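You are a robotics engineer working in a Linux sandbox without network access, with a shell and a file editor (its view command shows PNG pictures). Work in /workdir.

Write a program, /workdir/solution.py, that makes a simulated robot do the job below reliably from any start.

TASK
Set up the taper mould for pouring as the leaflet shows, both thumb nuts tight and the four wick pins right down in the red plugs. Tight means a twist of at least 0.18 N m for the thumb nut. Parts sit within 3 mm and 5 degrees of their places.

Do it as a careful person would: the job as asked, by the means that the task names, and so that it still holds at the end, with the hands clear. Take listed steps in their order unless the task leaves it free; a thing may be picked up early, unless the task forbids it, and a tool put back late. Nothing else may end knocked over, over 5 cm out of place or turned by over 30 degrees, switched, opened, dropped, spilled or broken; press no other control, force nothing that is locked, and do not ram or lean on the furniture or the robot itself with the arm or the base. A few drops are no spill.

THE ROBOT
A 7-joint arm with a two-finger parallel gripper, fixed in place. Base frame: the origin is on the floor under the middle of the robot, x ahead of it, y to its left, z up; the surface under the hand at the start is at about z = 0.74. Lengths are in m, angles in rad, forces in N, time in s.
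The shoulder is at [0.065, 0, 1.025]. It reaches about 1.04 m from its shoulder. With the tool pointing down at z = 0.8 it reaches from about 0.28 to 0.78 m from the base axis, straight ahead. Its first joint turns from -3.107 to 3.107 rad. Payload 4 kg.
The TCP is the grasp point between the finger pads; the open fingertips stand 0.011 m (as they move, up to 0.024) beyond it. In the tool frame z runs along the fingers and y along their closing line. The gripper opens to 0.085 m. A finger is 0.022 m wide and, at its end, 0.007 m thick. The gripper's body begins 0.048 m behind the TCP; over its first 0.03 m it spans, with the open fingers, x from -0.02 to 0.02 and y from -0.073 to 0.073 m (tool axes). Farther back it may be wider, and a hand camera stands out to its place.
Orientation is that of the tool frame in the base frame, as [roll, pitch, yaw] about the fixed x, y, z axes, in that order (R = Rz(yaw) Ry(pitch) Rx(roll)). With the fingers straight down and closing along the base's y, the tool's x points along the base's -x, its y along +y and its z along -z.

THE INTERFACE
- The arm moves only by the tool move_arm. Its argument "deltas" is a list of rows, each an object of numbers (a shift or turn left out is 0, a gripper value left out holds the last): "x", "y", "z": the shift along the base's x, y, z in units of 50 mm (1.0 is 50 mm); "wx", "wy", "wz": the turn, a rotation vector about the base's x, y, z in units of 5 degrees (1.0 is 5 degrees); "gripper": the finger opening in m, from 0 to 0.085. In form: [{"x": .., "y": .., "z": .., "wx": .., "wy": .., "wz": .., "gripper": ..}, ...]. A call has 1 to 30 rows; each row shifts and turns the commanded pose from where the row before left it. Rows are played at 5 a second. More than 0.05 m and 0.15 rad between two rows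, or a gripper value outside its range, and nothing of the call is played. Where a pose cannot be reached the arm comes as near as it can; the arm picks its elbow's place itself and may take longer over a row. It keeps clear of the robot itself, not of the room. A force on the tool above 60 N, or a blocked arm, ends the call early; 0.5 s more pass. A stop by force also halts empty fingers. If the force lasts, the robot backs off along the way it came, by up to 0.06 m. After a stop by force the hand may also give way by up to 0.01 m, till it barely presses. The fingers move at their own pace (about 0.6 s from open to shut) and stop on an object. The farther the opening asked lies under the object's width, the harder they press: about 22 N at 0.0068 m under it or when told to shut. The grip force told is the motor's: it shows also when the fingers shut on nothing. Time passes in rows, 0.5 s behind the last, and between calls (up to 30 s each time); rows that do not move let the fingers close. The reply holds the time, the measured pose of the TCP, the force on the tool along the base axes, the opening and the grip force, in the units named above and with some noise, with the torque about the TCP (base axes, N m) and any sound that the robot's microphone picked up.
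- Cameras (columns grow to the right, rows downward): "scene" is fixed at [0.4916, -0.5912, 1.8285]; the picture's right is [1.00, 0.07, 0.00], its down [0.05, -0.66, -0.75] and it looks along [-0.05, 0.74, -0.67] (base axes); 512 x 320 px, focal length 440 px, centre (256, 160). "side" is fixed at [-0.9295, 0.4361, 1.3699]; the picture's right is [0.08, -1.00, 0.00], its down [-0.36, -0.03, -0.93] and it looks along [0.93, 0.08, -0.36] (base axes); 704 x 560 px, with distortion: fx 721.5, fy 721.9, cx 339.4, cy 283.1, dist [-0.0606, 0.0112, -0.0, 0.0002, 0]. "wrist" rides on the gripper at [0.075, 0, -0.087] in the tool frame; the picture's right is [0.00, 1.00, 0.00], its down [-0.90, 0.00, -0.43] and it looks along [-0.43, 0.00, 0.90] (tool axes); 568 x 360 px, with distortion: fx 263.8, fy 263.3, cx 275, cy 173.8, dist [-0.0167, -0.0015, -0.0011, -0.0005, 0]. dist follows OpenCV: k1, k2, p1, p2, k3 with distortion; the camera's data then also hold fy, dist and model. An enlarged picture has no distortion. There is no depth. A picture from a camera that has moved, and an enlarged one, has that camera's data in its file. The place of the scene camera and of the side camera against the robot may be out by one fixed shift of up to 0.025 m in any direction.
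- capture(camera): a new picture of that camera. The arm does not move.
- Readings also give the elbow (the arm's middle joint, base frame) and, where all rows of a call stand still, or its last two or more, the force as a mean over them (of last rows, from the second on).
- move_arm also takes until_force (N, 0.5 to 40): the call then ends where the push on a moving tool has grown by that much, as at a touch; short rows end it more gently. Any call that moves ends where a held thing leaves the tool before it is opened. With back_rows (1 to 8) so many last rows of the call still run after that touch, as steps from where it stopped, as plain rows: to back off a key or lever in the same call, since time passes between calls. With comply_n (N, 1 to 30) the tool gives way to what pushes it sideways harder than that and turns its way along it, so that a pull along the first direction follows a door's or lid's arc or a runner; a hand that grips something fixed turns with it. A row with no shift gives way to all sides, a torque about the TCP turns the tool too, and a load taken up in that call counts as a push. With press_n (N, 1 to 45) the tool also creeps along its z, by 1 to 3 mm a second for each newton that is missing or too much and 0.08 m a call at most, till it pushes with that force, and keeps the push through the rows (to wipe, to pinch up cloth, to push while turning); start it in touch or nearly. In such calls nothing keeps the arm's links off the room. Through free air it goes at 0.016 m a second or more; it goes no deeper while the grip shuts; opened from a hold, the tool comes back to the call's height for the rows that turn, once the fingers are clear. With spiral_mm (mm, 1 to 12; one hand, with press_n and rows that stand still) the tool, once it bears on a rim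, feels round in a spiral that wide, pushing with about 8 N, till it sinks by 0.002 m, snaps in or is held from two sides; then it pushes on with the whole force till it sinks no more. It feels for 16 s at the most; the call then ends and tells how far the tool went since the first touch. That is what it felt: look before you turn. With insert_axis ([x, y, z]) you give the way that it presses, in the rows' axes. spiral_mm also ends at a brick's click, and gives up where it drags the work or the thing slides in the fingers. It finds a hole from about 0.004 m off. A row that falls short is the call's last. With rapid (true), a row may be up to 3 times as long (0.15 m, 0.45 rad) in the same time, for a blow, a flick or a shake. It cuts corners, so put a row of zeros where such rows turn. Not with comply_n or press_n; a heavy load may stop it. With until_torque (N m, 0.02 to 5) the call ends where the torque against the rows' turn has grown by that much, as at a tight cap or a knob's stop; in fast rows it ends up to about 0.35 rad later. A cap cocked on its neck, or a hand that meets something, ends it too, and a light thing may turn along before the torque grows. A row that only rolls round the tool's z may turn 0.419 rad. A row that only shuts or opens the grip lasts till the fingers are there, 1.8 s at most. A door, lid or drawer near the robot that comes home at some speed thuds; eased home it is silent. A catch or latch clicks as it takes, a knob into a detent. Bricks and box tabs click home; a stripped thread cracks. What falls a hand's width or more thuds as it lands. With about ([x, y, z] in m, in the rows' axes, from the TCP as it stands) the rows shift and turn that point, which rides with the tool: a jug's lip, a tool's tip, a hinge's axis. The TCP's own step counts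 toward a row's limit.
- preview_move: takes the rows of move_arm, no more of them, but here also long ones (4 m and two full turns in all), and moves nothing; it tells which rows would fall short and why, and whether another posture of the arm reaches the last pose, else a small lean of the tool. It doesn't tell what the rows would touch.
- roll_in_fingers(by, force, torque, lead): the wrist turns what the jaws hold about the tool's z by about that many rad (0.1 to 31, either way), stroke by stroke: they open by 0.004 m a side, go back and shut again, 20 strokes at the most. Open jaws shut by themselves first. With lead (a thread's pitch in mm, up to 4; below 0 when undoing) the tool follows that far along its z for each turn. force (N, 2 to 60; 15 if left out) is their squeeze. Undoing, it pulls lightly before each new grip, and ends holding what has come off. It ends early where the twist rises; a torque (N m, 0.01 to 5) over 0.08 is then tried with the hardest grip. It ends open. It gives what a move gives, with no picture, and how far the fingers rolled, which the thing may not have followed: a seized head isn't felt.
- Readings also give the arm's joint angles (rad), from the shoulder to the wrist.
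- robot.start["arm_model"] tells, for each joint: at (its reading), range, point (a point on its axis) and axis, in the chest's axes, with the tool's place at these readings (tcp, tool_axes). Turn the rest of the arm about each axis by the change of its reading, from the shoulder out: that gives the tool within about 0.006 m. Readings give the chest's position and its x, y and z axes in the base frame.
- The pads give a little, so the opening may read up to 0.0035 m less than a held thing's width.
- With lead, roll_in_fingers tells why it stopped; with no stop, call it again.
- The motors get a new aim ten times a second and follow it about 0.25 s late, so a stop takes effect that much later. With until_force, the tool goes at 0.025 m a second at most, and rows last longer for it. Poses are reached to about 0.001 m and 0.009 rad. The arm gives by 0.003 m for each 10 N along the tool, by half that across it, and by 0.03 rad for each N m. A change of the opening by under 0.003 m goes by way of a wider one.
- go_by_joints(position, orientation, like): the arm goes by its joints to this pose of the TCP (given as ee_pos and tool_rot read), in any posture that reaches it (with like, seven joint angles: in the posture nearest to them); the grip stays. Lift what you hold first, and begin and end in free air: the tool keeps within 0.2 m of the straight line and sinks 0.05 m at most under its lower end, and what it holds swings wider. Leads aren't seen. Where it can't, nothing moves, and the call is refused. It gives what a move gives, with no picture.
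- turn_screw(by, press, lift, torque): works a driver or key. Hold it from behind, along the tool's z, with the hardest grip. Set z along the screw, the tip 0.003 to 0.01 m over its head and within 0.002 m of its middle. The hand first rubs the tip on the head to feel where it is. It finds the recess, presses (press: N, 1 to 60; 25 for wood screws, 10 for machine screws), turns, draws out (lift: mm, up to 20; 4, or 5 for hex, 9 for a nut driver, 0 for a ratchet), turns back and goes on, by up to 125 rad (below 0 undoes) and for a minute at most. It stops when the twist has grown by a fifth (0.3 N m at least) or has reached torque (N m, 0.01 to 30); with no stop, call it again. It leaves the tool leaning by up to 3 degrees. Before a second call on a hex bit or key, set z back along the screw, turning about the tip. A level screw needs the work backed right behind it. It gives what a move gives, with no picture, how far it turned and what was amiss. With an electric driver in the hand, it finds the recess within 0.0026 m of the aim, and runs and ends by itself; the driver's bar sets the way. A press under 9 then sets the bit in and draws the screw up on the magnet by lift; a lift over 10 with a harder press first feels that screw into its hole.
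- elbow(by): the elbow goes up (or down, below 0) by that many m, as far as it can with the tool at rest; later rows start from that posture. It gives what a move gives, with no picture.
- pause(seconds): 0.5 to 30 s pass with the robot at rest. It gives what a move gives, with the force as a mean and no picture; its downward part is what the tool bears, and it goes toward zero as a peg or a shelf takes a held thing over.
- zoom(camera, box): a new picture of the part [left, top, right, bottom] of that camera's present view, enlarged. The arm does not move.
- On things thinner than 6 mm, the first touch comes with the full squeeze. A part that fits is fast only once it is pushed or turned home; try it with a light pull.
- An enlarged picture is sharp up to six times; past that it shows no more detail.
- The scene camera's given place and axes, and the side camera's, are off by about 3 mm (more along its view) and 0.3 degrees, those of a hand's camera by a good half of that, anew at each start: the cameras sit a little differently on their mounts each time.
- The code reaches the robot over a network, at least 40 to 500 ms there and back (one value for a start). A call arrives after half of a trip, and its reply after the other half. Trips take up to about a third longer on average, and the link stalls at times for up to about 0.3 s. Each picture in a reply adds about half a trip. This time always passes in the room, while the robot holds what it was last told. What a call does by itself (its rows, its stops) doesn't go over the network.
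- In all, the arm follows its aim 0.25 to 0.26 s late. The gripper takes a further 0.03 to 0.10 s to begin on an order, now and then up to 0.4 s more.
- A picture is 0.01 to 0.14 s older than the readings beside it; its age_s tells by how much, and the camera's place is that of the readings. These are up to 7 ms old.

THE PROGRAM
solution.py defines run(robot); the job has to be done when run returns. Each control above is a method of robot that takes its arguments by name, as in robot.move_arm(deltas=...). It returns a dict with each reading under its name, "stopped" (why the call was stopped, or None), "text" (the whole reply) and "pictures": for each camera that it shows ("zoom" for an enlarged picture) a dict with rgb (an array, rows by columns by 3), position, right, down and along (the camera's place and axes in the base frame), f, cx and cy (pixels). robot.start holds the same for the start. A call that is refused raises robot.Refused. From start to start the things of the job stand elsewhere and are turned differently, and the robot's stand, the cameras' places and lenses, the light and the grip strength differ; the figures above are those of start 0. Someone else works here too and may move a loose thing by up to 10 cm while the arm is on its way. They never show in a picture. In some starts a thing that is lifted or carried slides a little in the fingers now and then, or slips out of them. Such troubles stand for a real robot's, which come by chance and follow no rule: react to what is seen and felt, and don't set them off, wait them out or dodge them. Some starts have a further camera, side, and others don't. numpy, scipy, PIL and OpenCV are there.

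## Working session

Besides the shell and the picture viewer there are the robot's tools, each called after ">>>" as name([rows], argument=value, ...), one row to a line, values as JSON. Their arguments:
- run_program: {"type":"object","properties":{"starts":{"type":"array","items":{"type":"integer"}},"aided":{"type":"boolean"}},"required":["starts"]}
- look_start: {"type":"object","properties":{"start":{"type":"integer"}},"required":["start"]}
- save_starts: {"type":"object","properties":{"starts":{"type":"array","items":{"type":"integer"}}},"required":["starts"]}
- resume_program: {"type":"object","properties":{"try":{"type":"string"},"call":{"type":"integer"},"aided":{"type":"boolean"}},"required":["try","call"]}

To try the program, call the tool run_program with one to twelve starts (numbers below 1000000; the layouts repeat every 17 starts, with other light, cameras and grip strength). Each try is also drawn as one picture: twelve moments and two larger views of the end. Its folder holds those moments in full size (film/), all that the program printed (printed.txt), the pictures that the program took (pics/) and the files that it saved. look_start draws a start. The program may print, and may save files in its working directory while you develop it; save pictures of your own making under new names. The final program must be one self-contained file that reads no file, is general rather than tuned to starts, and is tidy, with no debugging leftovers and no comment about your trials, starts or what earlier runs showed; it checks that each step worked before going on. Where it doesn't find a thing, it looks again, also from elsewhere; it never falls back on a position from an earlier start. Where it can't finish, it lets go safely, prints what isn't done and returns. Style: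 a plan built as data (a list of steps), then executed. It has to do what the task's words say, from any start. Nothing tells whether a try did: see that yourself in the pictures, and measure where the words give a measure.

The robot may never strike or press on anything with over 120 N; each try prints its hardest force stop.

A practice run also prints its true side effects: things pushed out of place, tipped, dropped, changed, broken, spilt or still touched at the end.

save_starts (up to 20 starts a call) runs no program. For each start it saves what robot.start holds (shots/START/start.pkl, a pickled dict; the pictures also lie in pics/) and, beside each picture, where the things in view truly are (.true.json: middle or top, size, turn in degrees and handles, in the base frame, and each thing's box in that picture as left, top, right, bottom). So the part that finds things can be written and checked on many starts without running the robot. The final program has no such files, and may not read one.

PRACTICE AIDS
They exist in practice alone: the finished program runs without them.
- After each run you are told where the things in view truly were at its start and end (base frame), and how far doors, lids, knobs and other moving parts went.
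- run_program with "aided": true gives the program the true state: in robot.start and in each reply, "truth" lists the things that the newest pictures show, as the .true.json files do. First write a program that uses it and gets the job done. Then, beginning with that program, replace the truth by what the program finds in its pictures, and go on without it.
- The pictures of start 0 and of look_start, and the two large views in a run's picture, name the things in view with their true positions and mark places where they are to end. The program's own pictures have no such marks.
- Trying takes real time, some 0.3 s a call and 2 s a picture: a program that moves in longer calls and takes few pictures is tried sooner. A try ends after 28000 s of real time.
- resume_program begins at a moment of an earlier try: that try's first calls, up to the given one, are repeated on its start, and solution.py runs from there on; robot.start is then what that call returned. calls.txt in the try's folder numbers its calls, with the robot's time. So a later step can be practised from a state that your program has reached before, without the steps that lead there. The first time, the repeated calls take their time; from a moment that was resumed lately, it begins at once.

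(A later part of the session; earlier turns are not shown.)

```bash
cd /workdir; cat src/h_job.py
```

```text
# ---------------------------------------------------------------------------------------------------
# The job
# ---------------------------------------------------------------------------------------------------

BEARINGS = np.arange(-57, 118, 13.4) * DEG
UPRIGHT, LYING, LEANING = (turn(degrees * DEG * Y) for degrees in (0, 90, 62))
SNUG, TIGHT = 0.06, 0.27


class Setback(Exception):
    """Something went wrong that another look and another go may mend."""


class Unfinished(Exception):
    """The job cannot be taken further."""


def beside(point):
    """The bearings of the stations round a point."""
    return np.clip(bearing(point), BEARINGS[2], BEARINGS[-3]) + np.arange(-2, 3) * 13 * DEG


class Job:
    def __init__(self, robot):
        self.arm = Arm(robot)
        self.scene = None
        self.held = None
        self.hold = None
        self.source = None

    # Moving about

    def load(self):
        """The solids of the hand and of what it holds, in the tool frame."""
        solids = hand(round(self.arm.width + 2 * MM, 3))
        if self.held is None:
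            return solids
        low, high = self.held.corners.min(0), self.held.corners.max(0)
        return solids + [Solid(False, (low + high) / 2, (high - low) / 2)]

    def overhead(self, tool):
        return raised(tool, skin(self.load(), 0.05), OVERHEAD)

    def check_grip(self):
        if self.held is not None and self.arm.width < 2 * MM:
            name, self.held = self.held.kind.name, None
            raise Setback(f"the {name} has left the fingers")

    def head_for(self, tool, opening=None):
        """Goes over everything toward a pose in free air; tells if it got there."""
        obstacles = self.scene.obstacles() if self.scene else COLUMN
        self.arm.follow(way(self.arm.tool, tool, self.load(), obstacles, 0.03 if self.held else 0.044), opening)
        self.check_grip()
        return self.arm.near(tool, 6 * MM)

    def travel(self, tool, opening=None):
        """Goes over everything to a pose in free air, if need be from a fresh posture."""
        if not self.head_for(tool, opening):
            self.rise(0.08)
            self.arm.untangle()
            if not self.head_for(tool, opening):
                raise Setback("the arm did not get there")

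    def lower(self, tool, step=0.02):
        """Goes straight to a pose, ready to stop at a touch."""
        self.arm.go(tool, step, until_force=6)
        self.check_grip()
        if not self.arm.near(tool, 5 * MM):
            raise Setback("the hand met something on its way down")

    def rise(self, height):
        """Goes straight up as far as the arm reaches, and gives up a part that does not come."""
        arm = self.arm
        lift = next((lift for lift in np.arange(height, 0.01, -5 * MM) if joints(shifted(arm.tool, lift * Z))), 0.01)
        arm.shift(lift * Z, 0.015, until_force=20)
        self.check_grip()
        if self.held is not None and arm.reply["wrist_force"][2] < -15:
            name, self.held = self.held.kind.name, None
            arm.grip(self.hold.width + 8 * MM)
            raise Setback(f"the {name} is stuck")

    # Looking

    def past_load(self, view):
        return view.behind([(self.arm.tool @ self.held.place, self.held.kind.solids)] if self.held else [])

    def picture_of(self, points, margin):
        return self.past_load(self.arm.picture_of(points, margin))

    def survey(self, angles, radius=0.5, height=1.24):
        """Pictures of the bench from stations on an arc round the shoulder."""
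        arm, views = self.arm, []
        here = bearing(arm.tool[:3, 3])
        for angle in angles if abs(here - angles[0]) < abs(here - angles[-1]) else angles[::-1]:
            self.travel(station(angle, radius, height), None if self.held else FULL_OPENING)
            views += [self.past_load(arm.picture(box)) for box in ((0.035, 0, 0.635, 0.6), (0.265, 0, 0.865, 0.6))]
        return views

    def views_from(self, tools, points):
        views = []
        for tool in tools:
            self.head_for(tool, None if self.held else FULL_OPENING)
            views.append(self.picture_of(points, 0.08))
        return views

    def views_of_mould(self):
        """Pictures of the mould from all sides, and from close above it."""
        base = self.scene.base
        tools = [facing(base.middle + 0.03 * Z, bearing(base.middle) + heading * DEG, pitch * DEG, 0.35)
                 for heading, pitch in ((60, 17), (134, -40), (226, 17), (300, -40))]
        for side in (90, -90):
            rotation = base.place[:3, :3] @ pointing(side * DEG)
            tools.append(pose(base.middle - 0.04 * rotation[:, 0], rotation))
        obstacles, tools = self.scene.obstacles(), filter(joints, map(self.overhead, tools))
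        tools = [tool for tool in tools if clearance(tool, self.load(), obstacles) > 0.015]
        return self.views_from(tools, base.corners)

    def find_base(self, rounds):
        """Surveys the bench till the base shows, or the head that sits over it; returns its pose and the views."""
        topped = self.scene is not None and HEAD_SEAT in self.scene.seated
        kind, floor = (HEAD, HEAD_SEAT.home) if topped else (BASE, 0)
        views = []
        for angles, radius in rounds:
            views += self.survey(angles, radius)
            for place, quality in Chart(views, *WORKSPACE).find(kind, 1, floors=[floor])[:1]:
                if quality > 0.5:
                    return level(place), views
        raise Unfinished("the base is not to be seen")

    def begin(self):
        """Finds the base, learns from it how the camera sits, and finds everything else."""
        arm = self.arm
        arm.shift(max(0, 1.14 - arm.tool[2, 3]) * Z)
        if arm.tangled():
            arm.untangle()
        place, views = self.find_base([(BEARINGS, 0.5), (BEARINGS + 7 * DEG, 0.42)])
        self.scene = scene = Scene(place, views)
        arm.mount, place, quality = calibrate(BASE, place, scene.screened(self.views_of_mould()))
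        if quality < 0.7:
            self.scene, arm.mount = None, np.eye(4)
            raise Setback("the base is not as it was seen")
        for view in views:
            view.camera = view.camera @ arm.mount
        scene.move_base(place)
        chart = scene.chart(views, *WORKSPACE)
        scene.fixtures, scene.spots = chart.fixtures(), chart.clearings()
        self.take_stock(chart, undisturbed=True)
        self.search()

    def take_stock(self, chart, undisturbed=False):
        """Finds what is missing on a chart. Whatever may have fallen, or shows badly, gets a closer look."""
        scene, floors = self.scene, (0,) if undisturbed else (0, 25, 135)
        for kind in filter(scene.missing, MOVABLE):
            wanted = scene.missing(kind)
            looks = wanted + 2
            for place, quality in chart.find(kind, wanted, scene.middles(kind), floors):
                if scene.missing(kind) and looks and quality > 0.15 and scene.likely(Thing(kind, place)):
                    if undisturbed and quality > 0.65 and lean(place) < 10 * DEG:
                        scene.loose.append(Thing(kind, place))
                    else:
                        self.study(Thing(kind, place))
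                        looks -= 1

    def study(self, thing):
        """Looks from several sides at what may be a part, and notes how it lies if it is one."""
        scene, kind = self.scene, thing.kind
        points = np.vstack([thing.corners + shift for shift in 0.025 * circle(4)])
        views = self.views_from(viewpoints(points.mean(0), scene.obstacles(), 4), points)
        if views:
            radius = 0.06 + np.ptp(kind.corners, axis=0).max() / 2
            chart = Chart(scene.screened(views, thing), thing.middle, radius, quorum=0.7 * len(views))
            place, quality = chart.examine(kind, thing.place, lambda place: scene.likely(Thing(kind, place)))
            if quality > 0.6:
                scene.add(Thing(kind, place))

    def search(self, point=None):
        """Looks for missing things: round a point first, then all over the bench, then from elsewhere."""
        scene = self.scene
        rounds = [(BEARINGS, 0.5, 1.24, WORKSPACE), (BEARINGS + 7 * DEG, 0.58, 1.2, WORKSPACE)]
        if point is not None:
            rounds.insert(0, (beside(point), 0.5, 1.24, (point, 0.33)))
        for angles, radius, height, area in rounds:
            if any(map(scene.missing, MOVABLE)):
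                views = self.survey(angles, radius, height)
                scene.confirm(views)
                self.take_stock(scene.chart(views, *area))

    def inspect(self):
        """Measures the base anew and checks the seats that show; tells if they are filled as they were."""
        scene = self.scene
        for _ in range(3):
            views = self.views_of_mould()
            clear = scene.screened(views, scene.base)
            place, quality = fit(BASE, scene.base.place, clear, leeway(5, 0.01, 0.01, 2), 8 * MM)
            if quality > 0.55:
                break
            scene.move_base(self.find_base([(beside(scene.base.middle), 0.5), (BEARINGS, 0.45)])[0])
        else:
            raise Unfinished("the base cannot be measured")
        scene.move_base(place)
        before = set(scene.seated)
        for seat in reversed(SEATS):
            if not scene.covered(seat) and (seat in before or self.held is None and scene.missing(seat.kind)):
                scene.check_seat(seat, views)
        return set(scene.seated) == before

    def check_mould(self):
        """Checks with one picture that the mould is where it was; if that does not show, inspects it."""
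        scene = self.scene
        top = scene.seated.get(HEAD_SEAT, scene.base)
        views = scene.screened([self.picture_of(top.corners, 0.15)], top)
        place, quality = fit(top.kind, top.place, views, leeway(3, 0.01, 0.01, 1), 5 * MM)
        if quality < 0.5 or norm(carry(place, top.kind.corners) - top.corners, axis=1).max() > 2 * MM:
            self.look_over()

    def look_in_hand(self):
        """Measures how the held part sits in the fingers, wherever it has slid to; tells if that was seen."""
        arm, held = self.arm, self.held
        views = [arm.picture_of(carry(arm.tool, held.corners), 0.3).seen_from(arm.tool)]
        spread = np.array([3 * MM, 0.5 * MM, 3 * MM, 1 * DEG, 4 * DEG, 1 * DEG])
        guesses = [shifted(turned(held.place, angle * DEG * Y, 0.015 * Z), np.array([x, 0, z]) * MM)
                   for angle in both(8, 16, 26) for z in (0, 6, 12) for x in both(6)]
        place, quality = best_fit(held.kind, guesses, views, spread, 4 * MM, 0.6)
        if quality > 0.45:
            held.place = place
        return quality > 0.45

    def check_seat(self, seat, home=False):
        """Makes sure with a picture that a part sits in its seat and, if asked, that it is right down."""
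        scene, kind = self.scene, seat.kind
        corners = carry(scene.place_of(seat, seat.foot), skin(kind.solids[:1], 0.05))
        if not scene.check_seat(seat, [self.picture_of(corners, 0.5 if kind.round else 0.05)]):
            raise Setback(f"the {kind.name} does not sit as it should")
        if home and scene.seated[seat].place[2, 3] > BENCH + (seat.home + 2.5) * MM:
            raise Setback(f"the {kind.name} is not right down")

    # Handling

    def sight(self, thing, views, reach):
        """Adds a picture of a part to the views, and locates the part on them."""
        kind = thing.kind
        margin = 0.4 if kind in (PLUG, TUBE, NUT) else 0.1
        views += self.scene.screened([self.arm.picture_of(thing.corners, margin)], thing)
        thing.place = locate(thing, views, reach)
        if agreement(kind, thing.place, views[-1:]) < 0.45 * min(1, 2 * visible(kind, thing.place, views[-1])):
            raise Setback(f"the {kind.name} is not as it was seen")

    def take(self, thing, move):
        """Looks at a part from overhead and from close by, grips it and lifts it."""
        arm, scene, kind = self.arm, self.scene, thing.kind
        hold, opening, views = move.hold, move.pick.opening, []
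        thing.place = move.pick.tool @ inverse(hold.tool)
        above = self.overhead(shifted(move.pick.tool, 0.04 * Z))
        lookouts = viewpoints(thing.middle, scene.obstacles(), 1) if lean(above) < 160 * DEG else []
        self.travel((lookouts or [above])[0], opening)
        if not scene.confirm([arm.picture((0.15, 0, 0.85, 0.7))]):
            raise Setback("something has been moved")
        scene.loose.remove(thing)
        self.sight(thing, views, 6 * MM)
        if lookouts:
            self.travel(above)
        self.lower(lifted(thing.place @ hold.tool, hand_corners(hold.width), thing.corners[:, 2].max() + 0.025))
        self.sight(thing, views, 3 * MM)
        tool = lifted(thing.place @ hold.tool, hand_corners(hold.width), FLOOR)
        self.lower(tool, 0.01)
        arm.settle(tool, 0.8 * MM)
        arm.grip(0)
        if not -5 * MM < arm.width - hold.width < 2.5 * MM:
            arm.grip(opening)
            raise Setback(f"the fingers did not close on the {kind.name}")
        self.held, self.hold, self.source = Thing(kind, inverse(arm.tool) @ thing.place), hold, thing.place
        self.rise(0.05)

    def let_go(self):
        """Opens the fingers and draws the hand back; returns the part where it was left."""
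        thing = Thing(self.held.kind, self.arm.tool @ self.held.place)
        self.arm.grip(self.hold.width + 8 * MM)
        self.held = None
        self.rise(0.045)
        return thing

    def set_down(self, place):
        """Lowers the held part on a clearing till it bears, and lets it go."""
        self.travel(self.overhead(place @ inverse(self.held.place)))
        self.look_in_hand()
        tool = place @ inverse(self.held.place)
        self.travel(self.overhead(tool))
        self.arm.go(shifted(tool, -3 * MM * Z), 0.01, until_force=5)
        self.check_grip()
        self.scene.loose.append(self.let_go())

    def put_away(self):
        """Sets the held part down on a clearing, or else where it was taken from."""
        kind, obstacles = self.held.kind, self.scene.obstacles()
        here, hold = Thing(kind, self.arm.tool @ self.held.place), self.hold._replace(tool=inverse(self.held.place))
        places = (place for rest in ([LYING, LEANING] if kind is PIN else [UPRIGHT, LYING])
                  for place in self.scene.clearings(here, rest))
        drops = (stance(kind, place, hold, obstacles, 0.04, (4 * MM,)).tool for place in places)
        self.set_down(next((tool @ self.held.place for tool in drops if tool is not None), self.source))

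    def stage(self, thing):
        """Moves a part to a clearing where it is handier, upright if that can be done; tells if it could."""
        kind, obstacles = thing.kind, self.scene.obstacles(thing)
        for rest in [UPRIGHT] * (kind is not PIN) + [LYING] * bool(lean(thing.place) > 25 * DEG):
            places = self.scene.clearings(thing, rest)
            for place, move in zip(places, transfers(kind, thing.place, places, HOLDS[kind], obstacles)):
                if move.hold and handy(kind, place, obstacles):
                    self.take(thing, move)
                    self.set_down(move.drop.tool @ inverse(move.hold.tool))
                    return True
        return False

    def drag(self, thing):
        """Draws a part that cannot be gripped a little way, with the fingertips on its top; tells if it could."""
        arm, scene = self.arm, self.scene
        over = thing.skin[norm((thing.skin - thing.middle)[:, :2], axis=1) < thing.kind.width * 0.6]
        slide = scene.way_out(thing)
        tool = fingertips_on(np.array([*thing.middle[:2], over[:, 2].max()]), scene.obstacles(thing), slide)
        if tool is None:
            return False
        self.travel(self.overhead(tool), 0)
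        scene.loose.remove(thing)
        arm.go(shifted(tool, -4 * MM * Z), 0.01, until_force=4)
        arm.shift(slide, 4 * MM, until_force=15)
        self.rise(0.04)
        self.study(Thing(thing.kind, shifted(thing.place, slide * 0.7)))
        self.search(thing.middle)
        return True

    def rearrange(self, things):
        """Moves one of some parts to a clearing, or else a neighbour that hems it in, or else drags it free."""
        scene = self.scene
        neighbours = [other for other in scene.loose if other not in things and any(
            other.gap(thing) < 0.06 and not handy(thing.kind, thing.place, scene.obstacles(thing))
            and handy(thing.kind, thing.place, scene.obstacles(thing, other)) for thing in things)]
        if not any(map(self.stage, things + neighbours)) and not any(map(self.drag, things)):
            raise Unfinished(f"the {things[0].kind.name} cannot be gripped")

    def fetch(self, seat):
        """Clears a seat, and takes up the part that is handiest for it."""
        scene, kind = self.scene, seat.kind
        for _ in range(12):
            goal = Thing(kind, scene.place_of(seat, seat.foot))
            parts = [thing for thing in scene.loose if thing.kind is kind]
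            if not parts:
                raise Unfinished(f"no further {kind.name} is to be seen")
            strays = scene.strays(goal)
            moves = {part: next(transfers(kind, part.place, [goal.place], seating_holds(kind),
                                          scene.obstacles(part), seat.depth + 0.01)) for part in parts}
            thing = min(parts, key=lambda part: moves[part].cost - 100 * (part in strays))
            if moves[thing].hold and all(stray is thing for stray in strays):
                return self.take(thing, moves[thing])
            self.rearrange(strays or parts)
        raise Unfinished(f"no {kind.name} can be made ready")

    def seating(self, seat):
        """The tool pose that has the held part in a seat, were it held as planned."""
        place, obstacles = self.scene.place_of(seat, seat.foot), self.scene.obstacles()
        tool = stance(seat.kind, place, self.hold, obstacles, seat.depth + 0.01, (4 * MM,)).tool
        if tool is None:
            raise Setback(f"the {seat.kind.name} cannot be brought to its seat")
        return tool

    def approach(self, seat):
        """Brings the held part over its seat, checking on the mould on the way; returns the part's place."""
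        above = from_polar(*polar(self.seating(seat))[:4], 0, 0)
        aside = 0 if seat.kind.round else 0.1 * self.scene.base.place[:3, 1]  # a bar would hide the mould
        self.travel(self.overhead(min(shifted(above, aside), shifted(above, -aside),
                                      key=lambda tool: abs(polar(tool)[1] - 0.4))))
        self.check_mould()
        place, seen = self.seating(seat) @ inverse(self.hold.tool), self.look_in_hand()
        tool = place @ inverse(self.held.place)
        room = clearance(tool, hand(self.hold.width + 8 * MM), self.scene.obstacles())
        if not seen or not joints(tool) or room < 0.3 * MM:
            raise Setback(f"the {seat.kind.name} sits badly in the fingers")
        self.travel(self.overhead(tool))
        self.lower(shifted(tool, (seat.depth + 6 * MM) * Z))
        return place

    def hole_for(self, seat, place):
        """A pin's place, moved under its hole as the guide shows it from here."""
        guide = self.scene.seated[GUIDE_SEAT]
        hole = np.array([seat.x, 0, 8]) * MM
        views = self.scene.screened([self.picture_of(carry(guide.place, hole + circle(8) * 0.03), 0.15)], guide)
        seen, quality = fit(GUIDE, guide.place, views, leeway(1.5, 0.01, 0.01, 0.2), 2.5 * MM)
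        return shifted(place, (carry(seen, hole) - place[:3, 3]) * (X + Y)) if quality > 0.5 else place

    def set_in(self, seat, place):
        """Lowers the held part into its seat by feel; tells if it got there."""
        arm, kind = self.arm, seat.kind

        def left():
            self.check_grip()
            return (arm.tool @ self.held.place)[2, 3] - place[2, 3]

        for _ in range(3):
            if not self.look_in_hand():
                break
            if kind is PIN:
                place = self.hole_for(seat, place)
            tool = place @ inverse(self.held.place)
            arm.settle(tool, 0.6 * MM, self.held.corners)
            bears = not arm.go(tool if kind is PIN else shifted(tool, -4 * MM * Z), 2.5 * MM, until_force=5)
            if left() > 2.5 * MM and kind is not PIN:
                arm.feel_in()
            if left() < 5 * MM if kind is PIN else bears and left() < 2.5 * MM:
                return True
            arm.shift((seat.depth + 6 * MM - left()) * Z, 0.01, until_force=20)
        return False

    # The steps

    def place(self, seat):
        """Fetches a part and sets it in its seat."""
        if seat in self.scene.seated:
            return
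        self.fetch(seat)
        if not any(self.set_in(seat, self.approach(seat)) for _ in range(2)):
            raise Setback(f"the {seat.kind.name} does not go in")
        self.let_go()
        self.check_seat(seat)

    def hover(self, seat, aim):
        """Goes over a seated part to work on it; returns the pose that `aim` finds for it among the obstacles."""
        def go_over():
            part = self.scene.seated[seat]
            tool = aim(part, self.scene.obstacles(part))
            if tool is None:
                raise Unfinished(f"there is no room to work on the {seat.kind.name}")
            self.travel(self.overhead(shifted(tool, 0.03 * Z)), 0.04)
            return tool

        go_over()
        self.check_mould()
        return go_over()

    def screw(self, seat, turns, twist=None):
        """Turns a nut down by so many turns, or within them till it takes a twist."""
        arm = self.arm
        tool = self.hover(seat, lambda nut, around: stance(NUT, nut.place, KNURL, around, 0.02, (7 * MM,)).tool)
        self.lower(tool, 0.01)
        arm.settle(tool, 0.5 * MM)
        taken = arm.roll(turns, twist or SNUG)
        self.rise(0.045)
        self.check_seat(seat, home=bool(twist))
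        if arm.tangled():
            self.rise(0.1)
            arm.untangle()
        if twist and not taken:
            raise Setback("the nut did not take the twist")

    def press(self, seat):
        """Pushes a pin right down with the shut fingertips."""
        arm, top = self.arm, (seat.home * MM + PIN.corners[:, 2].max()) * Z + seat.x * MM * X
        tool = self.hover(seat, lambda _, around: fingertips_on(carry(self.scene.base.place, top), around))
        arm.grip(0)
        self.lower(shifted(tool, 0.015 * Z))
        arm.settle(tool, 0.8 * MM)
        bears = not arm.go(shifted(tool, -8 * MM * Z), 2 * MM, until_force=15)
        proud = arm.tool[2, 3] - tool[2, 3]
        self.rise(0.045)
        arm.grip(0.04)
        self.check_seat(seat, home=True)
        if not bears or proud > 6 * MM:
            raise Setback("the pin is not right down")

    def look_over(self, _=None):
        if not self.inspect():
            raise Setback("the mould has been disturbed")

    def recover(self):
        """Gets the hand free and empty, and takes stock."""
        point = self.arm.tool[:3, 3]
        self.rise(0.05)
        if self.held is not None:
            self.put_away()
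        self.inspect()
        self.search(point)

    def leave(self):
        """Sets down what is held and takes the open hand up and away."""
        self.rise(0.05)
        if self.held is not None:
            self.put_away()
        self.travel(station(bearing(self.arm.tool[:3, 3]), 0.45, 1.24), FULL_OPENING)


Step = namedtuple("Step", "words action seat details", defaults=((),))
PLAN = [
    *(Step(f"plug {k} in its socket", Job.place, seat) for k, seat in enumerate(PLUGS, 1)),
    *(Step(f"tube {k} on its plug", Job.place, seat) for k, seat in enumerate(TUBES, 1)),
    Step("pouring head on the tubes", Job.place, HEAD_SEAT),
    Step("pin guide on the head", Job.place, GUIDE_SEAT),
    # One nut tightened alone would tip the head over the outer tube, so both come down before either pulls.
    Step("thumb nut 1 on its stud", Job.place, NUTS[0]),
    Step("thumb nut 1 run down", Job.screw, NUTS[0], (5,)),
    Step("thumb nut 2 on its stud", Job.place, NUTS[1]),
    Step("thumb nut 2 snug", Job.screw, NUTS[1], (8, SNUG)),
    Step("thumb nut 1 snug", Job.screw, NUTS[0], (3, SNUG)),
    Step("thumb nut 2 tight", Job.screw, NUTS[1], (3, TIGHT)),
    Step("thumb nut 1 tight", Job.screw, NUTS[0], (3, TIGHT)),
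    Step("thumb nut 2 still tight", Job.screw, NUTS[1], (3, TIGHT)),
    *(Step(f"wick pin {k} {words}", action, seat) for k, seat in enumerate(PINS, 1)
      for words, action in (("through the guide", Job.place), ("right down in its plug", Job.press))),
    Step("the whole mould looked over", Job.look_over, HEAD_SEAT),
]


def work(job, done):
    """Takes the steps in their order. After a setback, those whose part has left its seat are taken again."""
    setbacks, upset = 0, False
    while len(done) < len(PLAN):
        step = next(step for step in PLAN if step not in done)
        try:
            if job.scene is None:
                job.begin()
            elif upset:
                job.recover()
                done -= {each for each in done if each.seat not in job.scene.seated}
            else:
                step.action(job, step.seat, *step.details)
                done.add(step)
            upset = False
        except (Setback, job.arm.robot.Refused) as setback:
            print(f"{step.words}: {setback}")
            setbacks, upset = setbacks + 1, True
            if setbacks > 25:
                raise Unfinished("too much has gone wrong") from setback


def run(robot):
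    job, done = Job(robot), set()
    try:
        work(job, done)
    except Unfinished as reason:
        print(f"Stopping: {reason}")
    try:
        job.leave()
    except (Setback, Unfinished, robot.Refused) as reason:
        print(f"While leaving: {reason}")
    for step in PLAN:
        if step not in done:
            print(f"Not done: {step.words}")
```

```bash
cd /workdir; cat src/a_geometry.py src/b_parts.py src/c_vision.py
```

```text
"""Sets up the taper mould: plugs, tubes, pouring head, pin guide, thumb nuts and wick pins.

The hand camera finds every part by fitting a model of its edges to pictures. Each part is looked at
before it is gripped and again in the fingers, is set in by feel, and is checked in its seat.
"""
import copy
import functools
import itertools
import math
from collections import namedtuple
from dataclasses import dataclass

import cv2
import numpy as np
from scipy import ndimage
from scipy.spatial import cKDTree
from scipy.spatial.transform import Rotation

# ---------------------------------------------------------------------------------------------------
# Poses and solids (metres and radians; a pose is a 4 x 4 matrix)
# ---------------------------------------------------------------------------------------------------

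X, Y, Z = np.eye(3)
MM = 0.001
DEG = math.pi / 180
norm = np.linalg.norm


def turn(vector):
    return cv2.Rodrigues(np.array(vector, float))[0]


def turn_between(start, end):
    """The rotation vector, in outer axes, that leads from one pose's orientation to another's."""
    return Rotation.from_matrix(end[:3, :3] @ start[:3, :3].T).as_rotvec()


def unit(vectors):
    return vectors / np.maximum(norm(vectors, axis=-1, keepdims=True), 1e-12)


def swing(start, end):
    """The least rotation vector that takes one direction into another."""
    axis = np.cross(start, end)
    return (unit(axis) if norm(axis) > 1e-9 else X) * math.atan2(norm(axis), start @ end)


def wrap(angle):
    return (angle + math.pi) % (2 * math.pi) - math.pi


def pose(position=(0, 0, 0), rotation=np.eye(3)):
    result = np.eye(4)
    result[:3, :3], result[:3, 3] = rotation, position
    return result


def inverse(frame):
    return pose(-frame[:3, :3].T @ frame[:3, 3], frame[:3, :3].T)


def carry(frame, points):
    return np.asarray(points, float) @ frame[:3, :3].T + frame[:3, 3]


def shifted(frame, shift):
    return pose(frame[:3, 3] + shift, frame[:3, :3])


def turned(frame, vector, pivot):
    rotation = turn(vector)
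    return pose(pivot + rotation @ (frame[:3, 3] - pivot), rotation @ frame[:3, :3])


def lean(frame):
    """The angle between a pose's z axis and the vertical."""
    return math.acos(np.clip(frame[2, 2], -1, 1))


def both(*values):
    return [0] + [side * value for value in values for side in (-1, 1)]


def circle(count):
    angles = np.arange(count) * 2 * math.pi / count
    return np.stack([np.cos(angles), np.sin(angles), 0 * angles], 1)


def spaced(start, end, step):
    return np.linspace(start, end, max(2, math.ceil(norm(np.subtract(end, start)) / step) + 1))


Solid = namedtuple("Solid", "round centre half")


def block(xs, ys, zs):
    """A box from its spans in mm; a single number stands for a span to both sides."""
    spans = np.array([(-s, s) if np.isscalar(s) else sorted(s) for s in (xs, ys, zs)]) * MM
    return Solid(False, spans.mean(1), (spans[:, 1] - spans[:, 0]) / 2)


def drum(radius, zs, x=0):
    """A cylinder along z, in mm."""
    return block((x - radius, x + radius), radius, zs)._replace(round=True)


def distance(solids, points):
    """Signed distance from each point to the nearest solid."""
    nearest = np.full(points.shape[:-1], np.inf)
    for solid in solids:
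        offset = points - solid.centre
        over = np.abs(offset) - solid.half
        if solid.round:
            over = np.stack([np.hypot(offset[..., 0], offset[..., 1]) - solid.half[0], over[..., 2]], -1)
        nearest = np.minimum(nearest, norm(np.maximum(over, 0), axis=-1) + np.minimum(over.max(-1), 0))
    return nearest


def first_hit(solids, eye, points):
    """Where the sight line to each point first meets a solid: 1 at the point, infinite if never."""
    rays = points - eye
    rays = np.where(np.abs(rays) < 1e-12, 1e-12, rays)
    first = np.full(points.shape[:-1], np.inf)
    for solid in solids:
        start = eye - solid.centre
        low, high = (-solid.half - start) / rays, (solid.half - start) / rays
        enter, leave = np.minimum(low, high).max(-1), np.maximum(low, high).min(-1)
        if solid.round:
            a, b = (rays[..., :2] ** 2).sum(-1), rays[..., :2] @ start[:2]
            square = b * b - a * (start[:2] @ start[:2] - solid.half[0] ** 2)
            root = np.sqrt(np.maximum(square, 0))
            enter = np.maximum(enter, (-b - root) / a)
            leave = np.where(square > 0, np.minimum(leave, (root - b) / a), -np.inf)
        first = np.where((enter < leave) & (enter > 0), np.minimum(first, enter), first)
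    return first


def skin(solids, step):
    """Points spread over the surfaces of solids."""
    points = []
    for solid in solids:
        if solid.round:
            radius, height = solid.half[0], solid.half[2]
            rim = circle(max(4, math.ceil(2 * math.pi * radius / step))) * radius
            local = [rim + z * Z for z in spaced(-height, height, step)]
            local = np.vstack(local + [rim / 2 + height * Z, rim / 2 - height * Z])
        else:
            local = np.stack(np.meshgrid(*[spaced(-h, h, step) for h in solid.half]), -1).reshape(-1, 3)
            local = local[(np.abs(local) > solid.half - 1e-9).any(1)]
        points.append(local + solid.centre)
    return np.vstack(points)


# ---------------------------------------------------------------------------------------------------
# The parts (sizes in mm; each has its origin under its middle and z up as it sits in the mould)
# ---------------------------------------------------------------------------------------------------

BENCH = 0.739
SOCKETS = (-23, 23, -69, 69)
STUDS = (-115, 115)
PITCH = 1 * MM

# A tone weighs the logarithms of red, green and blue so that one material stands out from its
# surroundings. "any" takes whatever change of colour there is.
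TONES = {
    "red": (1.4, -1.4, 0), "unred": (-1.4, 1.4, 0), "green": (-1, 1, 0), "brown": (1, -1, 0),
    "blue": (-0.7, 0, 0.7), "gold": (-0.3, 1.7, -1.4), "pale": (-0.3, 0, 1.3), "dull": (0.3, 0, -1.3),
    "dark": (-0.8, 0, 0), "shaded": (-0.4, -0.5, -0.4), "any": (0, 0, 0),
}

Outline = namedtuple("Outline", "solids tone weight", defaults=(1.0,))
Loop = namedtuple("Loop", "points along tone facing weight mirror", defaults=(1, 1.0, False))


def ring(radius, z, tone, x=0, **more):
    """A round edge on a face that looks up (or down); the tone is higher inside.

    A face that is a `mirror` has its tone only while it shows the ceiling.
    """
    rim = circle(min(48, max(14, round(4 * radius))))
    return Loop((rim * radius + x * X + z * Z) * MM, np.cross(Z, rim), tone, **more)


def border(half_x, half_y, z, tone):
    """A rectangular edge on a face that looks up; the tone is higher inside."""
    corners = np.array([(sx * half_x, sy * half_y, z) for sx, sy in ((1, 1), (-1, 1), (-1, -1), (1, -1))]) * MM
    sides = [spaced(a, b, 4 * MM)[1:-1] for a, b in zip(corners, np.roll(corners, -1, 0))]
    return Loop(np.vstack(sides), np.vstack([np.tile(unit(s[1] - s[0]), (len(s), 1)) for s in sides]), tone)


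@dataclass(eq=False)
class Kind:
    """A sort of thing: its shape, and the edges that it shows."""
    name: str
    count: int
    solids: list
    outlines: list
    loops: list = ()
    reversible: bool = False

    def __post_init__(self):
        self.round = self.solids[0].round
        self.corners = skin(self.solids, 25 * MM)
        self.step = np.clip(np.ptp(self.corners, axis=0).max() / 40, 2 * MM, 12 * MM)
        self.skin = skin(self.solids, max(5 * MM, self.step))
        self.middle = self.solids[0].centre
        self.half_length, self.width = self.solids[0].half[:2] * (1, 2)


def base_kind():
    slab = block(134.9, 40, (2.2, 17.9))
    return Kind("base", 1, [slab] + [drum(3, (17, 154), x) for x in STUDS], [Outline([slab], "blue")],
                [ring(15.1, 16.2, "shaded", x, weight=0.3) for x in SOCKETS])


def plug_kind():
    solids = [drum(14.4, (0.5, 14)), drum(9.5, (14, 20.5)), drum(8.4, (20.5, 23.8))]
    return Kind("plug", 4, solids, [Outline(solids, "red")], [ring(7.27, 23.8, "shaded", weight=0.4)])


def tube_kind():
    wall = [drum(12.8, (0, 90))]
    rims = [ring(radius, z, tone, facing=facing, mirror=True) for radius, tone in ((12.74, "pale"), (9.74, "dull"))
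            for z, facing in ((0, -1), (90, 1))]
    return Kind("tube", 4, wall, [Outline(wall, "any", 0.25)], rims, reversible=True)


def head_kind():
    solids = [block(132, 24, (0, 8))] + [block(*spans, (0, 24)) for side in (-1, 1) for spans in
                                         ((132, (21 * side, 24 * side)), ((96 * side, 132 * side), 24))]
    loops = [border(95.7, 20.9, 24, "shaded")] + [ring(3.4, 24, "shaded", x) for x in STUDS]
    loops += [ring(9.08, 7.5, "brown", x, weight=0.5) for x in SOCKETS]
    loops += [ring(14, 0, "shaded", x, facing=-1, weight=0.5) for x in SOCKETS]
    return Kind("head", 1, solids, [Outline([block(132, 23.93, (0, 24))], "green")], loops)


def guide_kind():
    bar = [block(132, 10, (0, 8))]
    return Kind("guide", 1, bar, [Outline(bar, "pale")],
                [ring(1.7, 5.6, "dull", x) for x in SOCKETS] + [ring(3.4, 6.4, "dull", x) for x in STUDS])


def nut_kind():
    solids = [drum(13, (3.7, 14.2)), drum(7, (0, 3.7))]
    return Kind("nut", 2, solids, [Outline(solids, "gold")],
                [ring(3.35, 14.2, "shaded"), ring(3.35, 0, "shaded", facing=-1)])


def pin_kind():
    knob, shank = [drum(6.25, (115.3, 129.7)), drum(5.3, (129, 130.7))], [drum(1.45, (3, 115.3)), drum(0.7, (0, 3))]
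    return Kind("pin", 4, knob + shank, [Outline(knob, "dark"), Outline(shank, "any", 0.08)])


def leaflet_kind():
    board = [block(210, (0, 310), (-2, 0))]
    return Kind("leaflet", 1, board, [Outline(board, "pale")])


BASE, PLUG, TUBE, HEAD = base_kind(), plug_kind(), tube_kind(), head_kind()
GUIDE, NUT, PIN, LEAFLET = guide_kind(), nut_kind(), pin_kind(), leaflet_kind()


# ---------------------------------------------------------------------------------------------------
# Pictures and the fitting of edge models
# ---------------------------------------------------------------------------------------------------


class View:
    """An undistorted picture with its camera's pose."""

    def __init__(self, picture):
        axes = np.column_stack([picture["right"], picture["down"], picture["along"]])
        self.camera = pose(picture["position"], Rotation.from_matrix(axes).as_matrix())
        self.focal, self.centre = picture["f"], np.array([picture["cx"], picture["cy"]]) - 0.5
        self.rgb = np.ascontiguousarray(picture["rgb"], np.uint8)
        self.size = np.array(self.rgb.shape[1::-1])
        self.log = np.log(cv2.GaussianBlur(self.rgb.astype(np.float32), (0, 0), 0.7) + 4)
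        self.up, self.screens = Z, []

    @property
    def eye(self):
        return self.camera[:3, 3]

    def seen_from(self, frame):
        """The same picture with its camera and screens given in another frame."""
        view = copy.copy(self)
        view.camera, view.up = inverse(frame) @ self.camera, self.up @ frame[:3, :3]
        view.screens = [(inverse(frame) @ place, solids) for place, solids in self.screens]
        return view

    def behind(self, screens):
        """The same picture with further things that hide parts of it."""
        view = copy.copy(self)
        view.screens = self.screens + screens
        return view

    def project(self, points):
        local = carry(inverse(self.camera), points)
        return self.centre + self.focal * local[..., :2] / np.maximum(local[..., 2:], 1e-3)

    def on_level(self, pixels, height):
        """The points at a height that show at these pixels."""
        flat = (np.asarray(pixels, float) - self.centre) / self.focal
        rays = np.concatenate([flat, np.ones_like(flat[..., :1])], -1) @ self.camera[:3, :3].T
        return self.eye + rays * (height - self.eye[2]) / np.minimum(rays[..., 2:], -1e-3)

    def frames(self, points, border=3):
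        pixels = self.project(points)
        return ((pixels >= border) & (pixels < self.size - 1 - border)).all(-1)

    def shows(self, points, border=3):
        """Which points are in the picture and not behind a screen, such as a finger."""
        shown = self.frames(points, border)
        for place, solids in self.screens:
            back = inverse(place)
            shown[shown] = first_hit(solids, carry(back, self.eye), carry(back, points[shown])) > 0.995
        return shown

    def pixel_size(self, point):
        return abs(carry(inverse(self.camera), point)[2]) / self.focal


def sample(image, pixels):
    pixels = pixels.astype(np.float32)
    values = cv2.remap(image, pixels[..., 0], pixels[..., 1], cv2.INTER_LINEAR, borderMode=cv2.BORDER_REPLICATE)
    return values.astype(np.float32)


def silhouette(solids, eye, step):
    """Points on the silhouette of solids, with the edge's direction and the way outward at each."""
    points, along = [], []
    for solid in solids:
        if solid.round:
            radius, height = solid.half[0], solid.half[2]
            rim = circle(max(16, math.ceil(2 * math.pi * radius / step)))
            points += [solid.centre + rim * radius + side * height * Z for side in (-1, 1)]
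            along += [np.cross(Z, rim)] * 2
            toward = (eye - solid.centre) * (X + Y)
            angle = math.acos(min(1, radius / max(norm(toward), 1e-9)))
            lines = [(turn(side * angle * Z) @ unit(toward) * radius, height * Z) for side in (-1, 1)]
        else:
            lines = [(np.roll([0, a, b], k) * solid.half, np.eye(3)[k] * solid.half)
                     for k in range(3) for a in (-1, 1) for b in (-1, 1)]
        for middle, reach in lines:
            points.append(solid.centre + spaced(middle - reach, middle + reach, step)[1:-1])
            along.append(np.tile(unit(reach), (len(points[-1]), 1)))
    points, along = np.vstack(points), np.vstack(along)
    aside = unit(np.cross(along, points - eye))
    left, right = (np.isfinite(first_hit(solids, eye, points + side * 0.2 * MM * aside)) for side in (1, -1))
    edge = left != right
    return points[edge], along[edge], np.where(left[:, None], -aside, aside)[edge]


def model_edges(kind, place, view):
    """A part's visible edges in its own frame: points, directions, ways outward, tones and weights."""
    eye, upright = carry(inverse(place), view.eye), abs(view.up @ place[:3, 2]) > 0.85
    groups = [(*silhouette(outline.solids, eye, kind.step), outline) for outline in kind.outlines]
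    groups += [(loop.points, loop.along, np.cross(loop.along, Z), loop) for loop in kind.loops
               if unit(eye - loop.points[0])[2] * loop.facing > 0.25 and (upright or not loop.mirror)]
    edges = [(points, along, outward, np.tile(TONES[look.tone], (len(points), 1)), np.full(len(points), look.weight))
             for points, along, outward, look in groups]
    edges = [np.concatenate(column) for column in zip(*edges)]
    if not kind.round:  # only a bar's short ends tell where it is along its length
        edges[4] = edges[4] * np.where(np.abs(edges[1][:, 1]) > 0.9999, 2.5, 1)
    free = first_hit(kind.solids, eye, edges[0]) > 1 - 3 * MM / norm(eye - kind.middle)
    return [column[free] for column in edges]


Match = namedtuple("Match", "points pixels normals offsets weights expected")


def match_edges(kind, place, view, reach):
    """Looks across each model edge, up to `reach` pixels away, for the edge in the picture."""
    edges = model_edges(kind, place, view)
    shown = view.shows(carry(place, edges[0] + 0.5 * MM * edges[2]))
    points, along, outward, tones, weights = (column[shown] for column in edges)
    if len(points) == 0:
        return Match(points, np.zeros((0, 2)), np.zeros((0, 2)), weights, weights, 0.0)
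    pixels, ahead, outside = (view.project(carry(place, points + 0.1 * MM * way)) for way in (0, along, outward))
    tangents = unit(ahead - pixels)
    normals = tangents[:, ::-1] * (1, -1)
    normals *= np.sign(((outside - pixels) * normals).sum(1))[:, None]

    def across(image, steps):
        line = pixels[:, None] + steps[..., None] * normals[:, None]
        return sum(sample(image, line + side * tangents[:, None]) for side in (-1, 0, 1)) / 3

    steps = np.arange(-math.ceil(reach) - 1.5, math.ceil(reach) + 2)
    profile = across(view.log, steps[None])
    change, steps = profile[:, :-3] - profile[:, 3:], steps[:-3] + 1.5
    drop = np.where(tones.any(1)[:, None], (change * tones[:, None]).sum(-1), 0.8 * norm(change, axis=-1))
    peaks = (drop >= ndimage.maximum_filter1d(drop, 3, axis=1)) * np.minimum(drop, 0.7)
    best = (peaks * (1 - 0.4 * (steps / steps[-1]) ** 2)).argmax(1)
    found = (peaks[np.arange(len(best)), best] > 0.12) & (np.abs(steps[best]) < steps[-1])

    # The share of the inner colour in the pixels across an edge places it to a fraction of a pixel.
    offsets, half = steps[best], np.clip(1.2 * MM / view.pixel_size(place[:3, 3]), 1.3, 2.5)
    for _ in range(2):
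        colours = across(view.rgb, offsets[:, None] + np.linspace(-half, half, 9))
        span = colours[:, :1] - colours[:, -1:]
        share = ((colours - colours[:, -1:]) * span).sum(-1) / ((span ** 2).sum(-1) + 1e-6)
        offsets = offsets + (np.clip(share, 0, 1).sum(1) - 4.5) * half / 4
    targets = pixels + offsets[:, None] * normals
    return Match(*(column[found] for column in (points, targets, normals, offsets, weights)), weights.sum())


def misfits(matches, place, views):
    return np.concatenate([((view.project(carry(place, match.points)) - match.pixels) * match.normals).sum(1)
                           for match, view in zip(matches, views)])


def solve(residual, matches, start, scale):
    """Robust Gauss-Newton steps for unknowns that each have a standard normal prior."""
    x, basis = start.copy(), np.eye(len(start))
    weights = np.concatenate([match.weights for match in matches])
    for _ in range(2):
        errors = residual(x)
        slopes = np.stack([(residual(x + 1e-3 * e) - errors) / 1e-3 for e in basis], 1)
        weighted = slopes.T * weights / (1 + (errors / scale) ** 2) ** 2 / scale ** 2
        x -= np.linalg.solve(weighted @ slopes + basis, weighted @ errors + x)
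    return x


def agreement(kind, place, views):
    """The share of a part's expected edges that the pictures show where they should be."""
    good = expected = 0
    for view in views:
        slack = max(1.1, 0.6 * MM / view.pixel_size(carry(place, kind.middle)))
        match = match_edges(kind, place, view, slack + 1)
        good, expected = good + match.weights[np.abs(match.offsets) < slack].sum(), expected + match.expected
    return good / max(expected, 18)


def visible(kind, place, view):
    """The share of a part's edges that a picture would show."""
    points, *_, weights = model_edges(kind, place, view)
    return weights[view.shows(carry(place, points))].sum() / max(weights.sum(), 1)


def leeway(shift, rise, tilt, spin):
    """How far a guess may be off, in mm and degrees."""
    return np.array([shift * MM, shift * MM, rise * MM, tilt * DEG, tilt * DEG, spin * DEG])


def fit(kind, guess, views, spread, reach):
    """Refines a pose on pictures; returns it with its agreement.

    `spread` is the guess's leeway, and `reach` how far from the guess edges are looked for.
    """
    pivot = carry(guess, kind.middle)
    views = [view for view in views if view.frames(carry(guess, kind.corners)).any()]
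    if not views:
        return guess, 0.0

    def placed(x):
        return shifted(turned(guess, x[3:] * spread[3:], pivot), x[:3] * spread[:3])

    x, pixels = np.zeros(6), max(3.0, reach / min(view.pixel_size(pivot) for view in views))
    for window in np.geomspace(pixels, 2.5, round(1.5 * math.log2(pixels / 2.5)) + 3):
        matches = [match_edges(kind, placed(x), view, window) for view in views]
        if sum(len(match.points) for match in matches) < 8:
            return guess, 0.0
        x = solve(lambda y: misfits(matches, placed(y), views), matches, x, 0.45 * window)
    return placed(x), agreement(kind, placed(x), views)


def best_fit(kind, guesses, views, spread, reach, enough=1):
    """The best fit from some guesses, which are tried in turn till one agrees well enough."""
    best = (None, -1)
    for guess in guesses:
        best = max(best, fit(kind, guess, views, spread, reach), key=lambda trial: trial[1])
        if best[1] >= enough:
            break
    return best


def calibrate(kind, guess, views):
    """Finds how the camera sits on its mount, and a flat part's pose, from views on all sides of it."""
    spread = np.array([3 * MM] * 3 + [0.4 * DEG] * 3 + [10 * MM, 10 * MM, 0.3 * MM, 2 * DEG])

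    def unpack(x):
        x = x * spread
        mount, copies = pose(x[:3], turn(x[3:6])), [copy.copy(view) for view in views]
        for view in copies:
            view.camera = view.camera @ mount
        return mount, shifted(turned(guess, x[9] * Z, guess[:3, 3]), x[6:9]), copies

    x = np.zeros(10)
    for window in (12, 8, 5, 3, 2, 2):
        _, place, copies = unpack(x)
        matches = [match_edges(kind, place, view, window) for view in copies]
        x = solve(lambda y: misfits(matches, *unpack(y)[1:]), matches, x, 0.4 * window)
    mount, place, copies = unpack(x)
    return mount, place, agreement(kind, place, copies)
```

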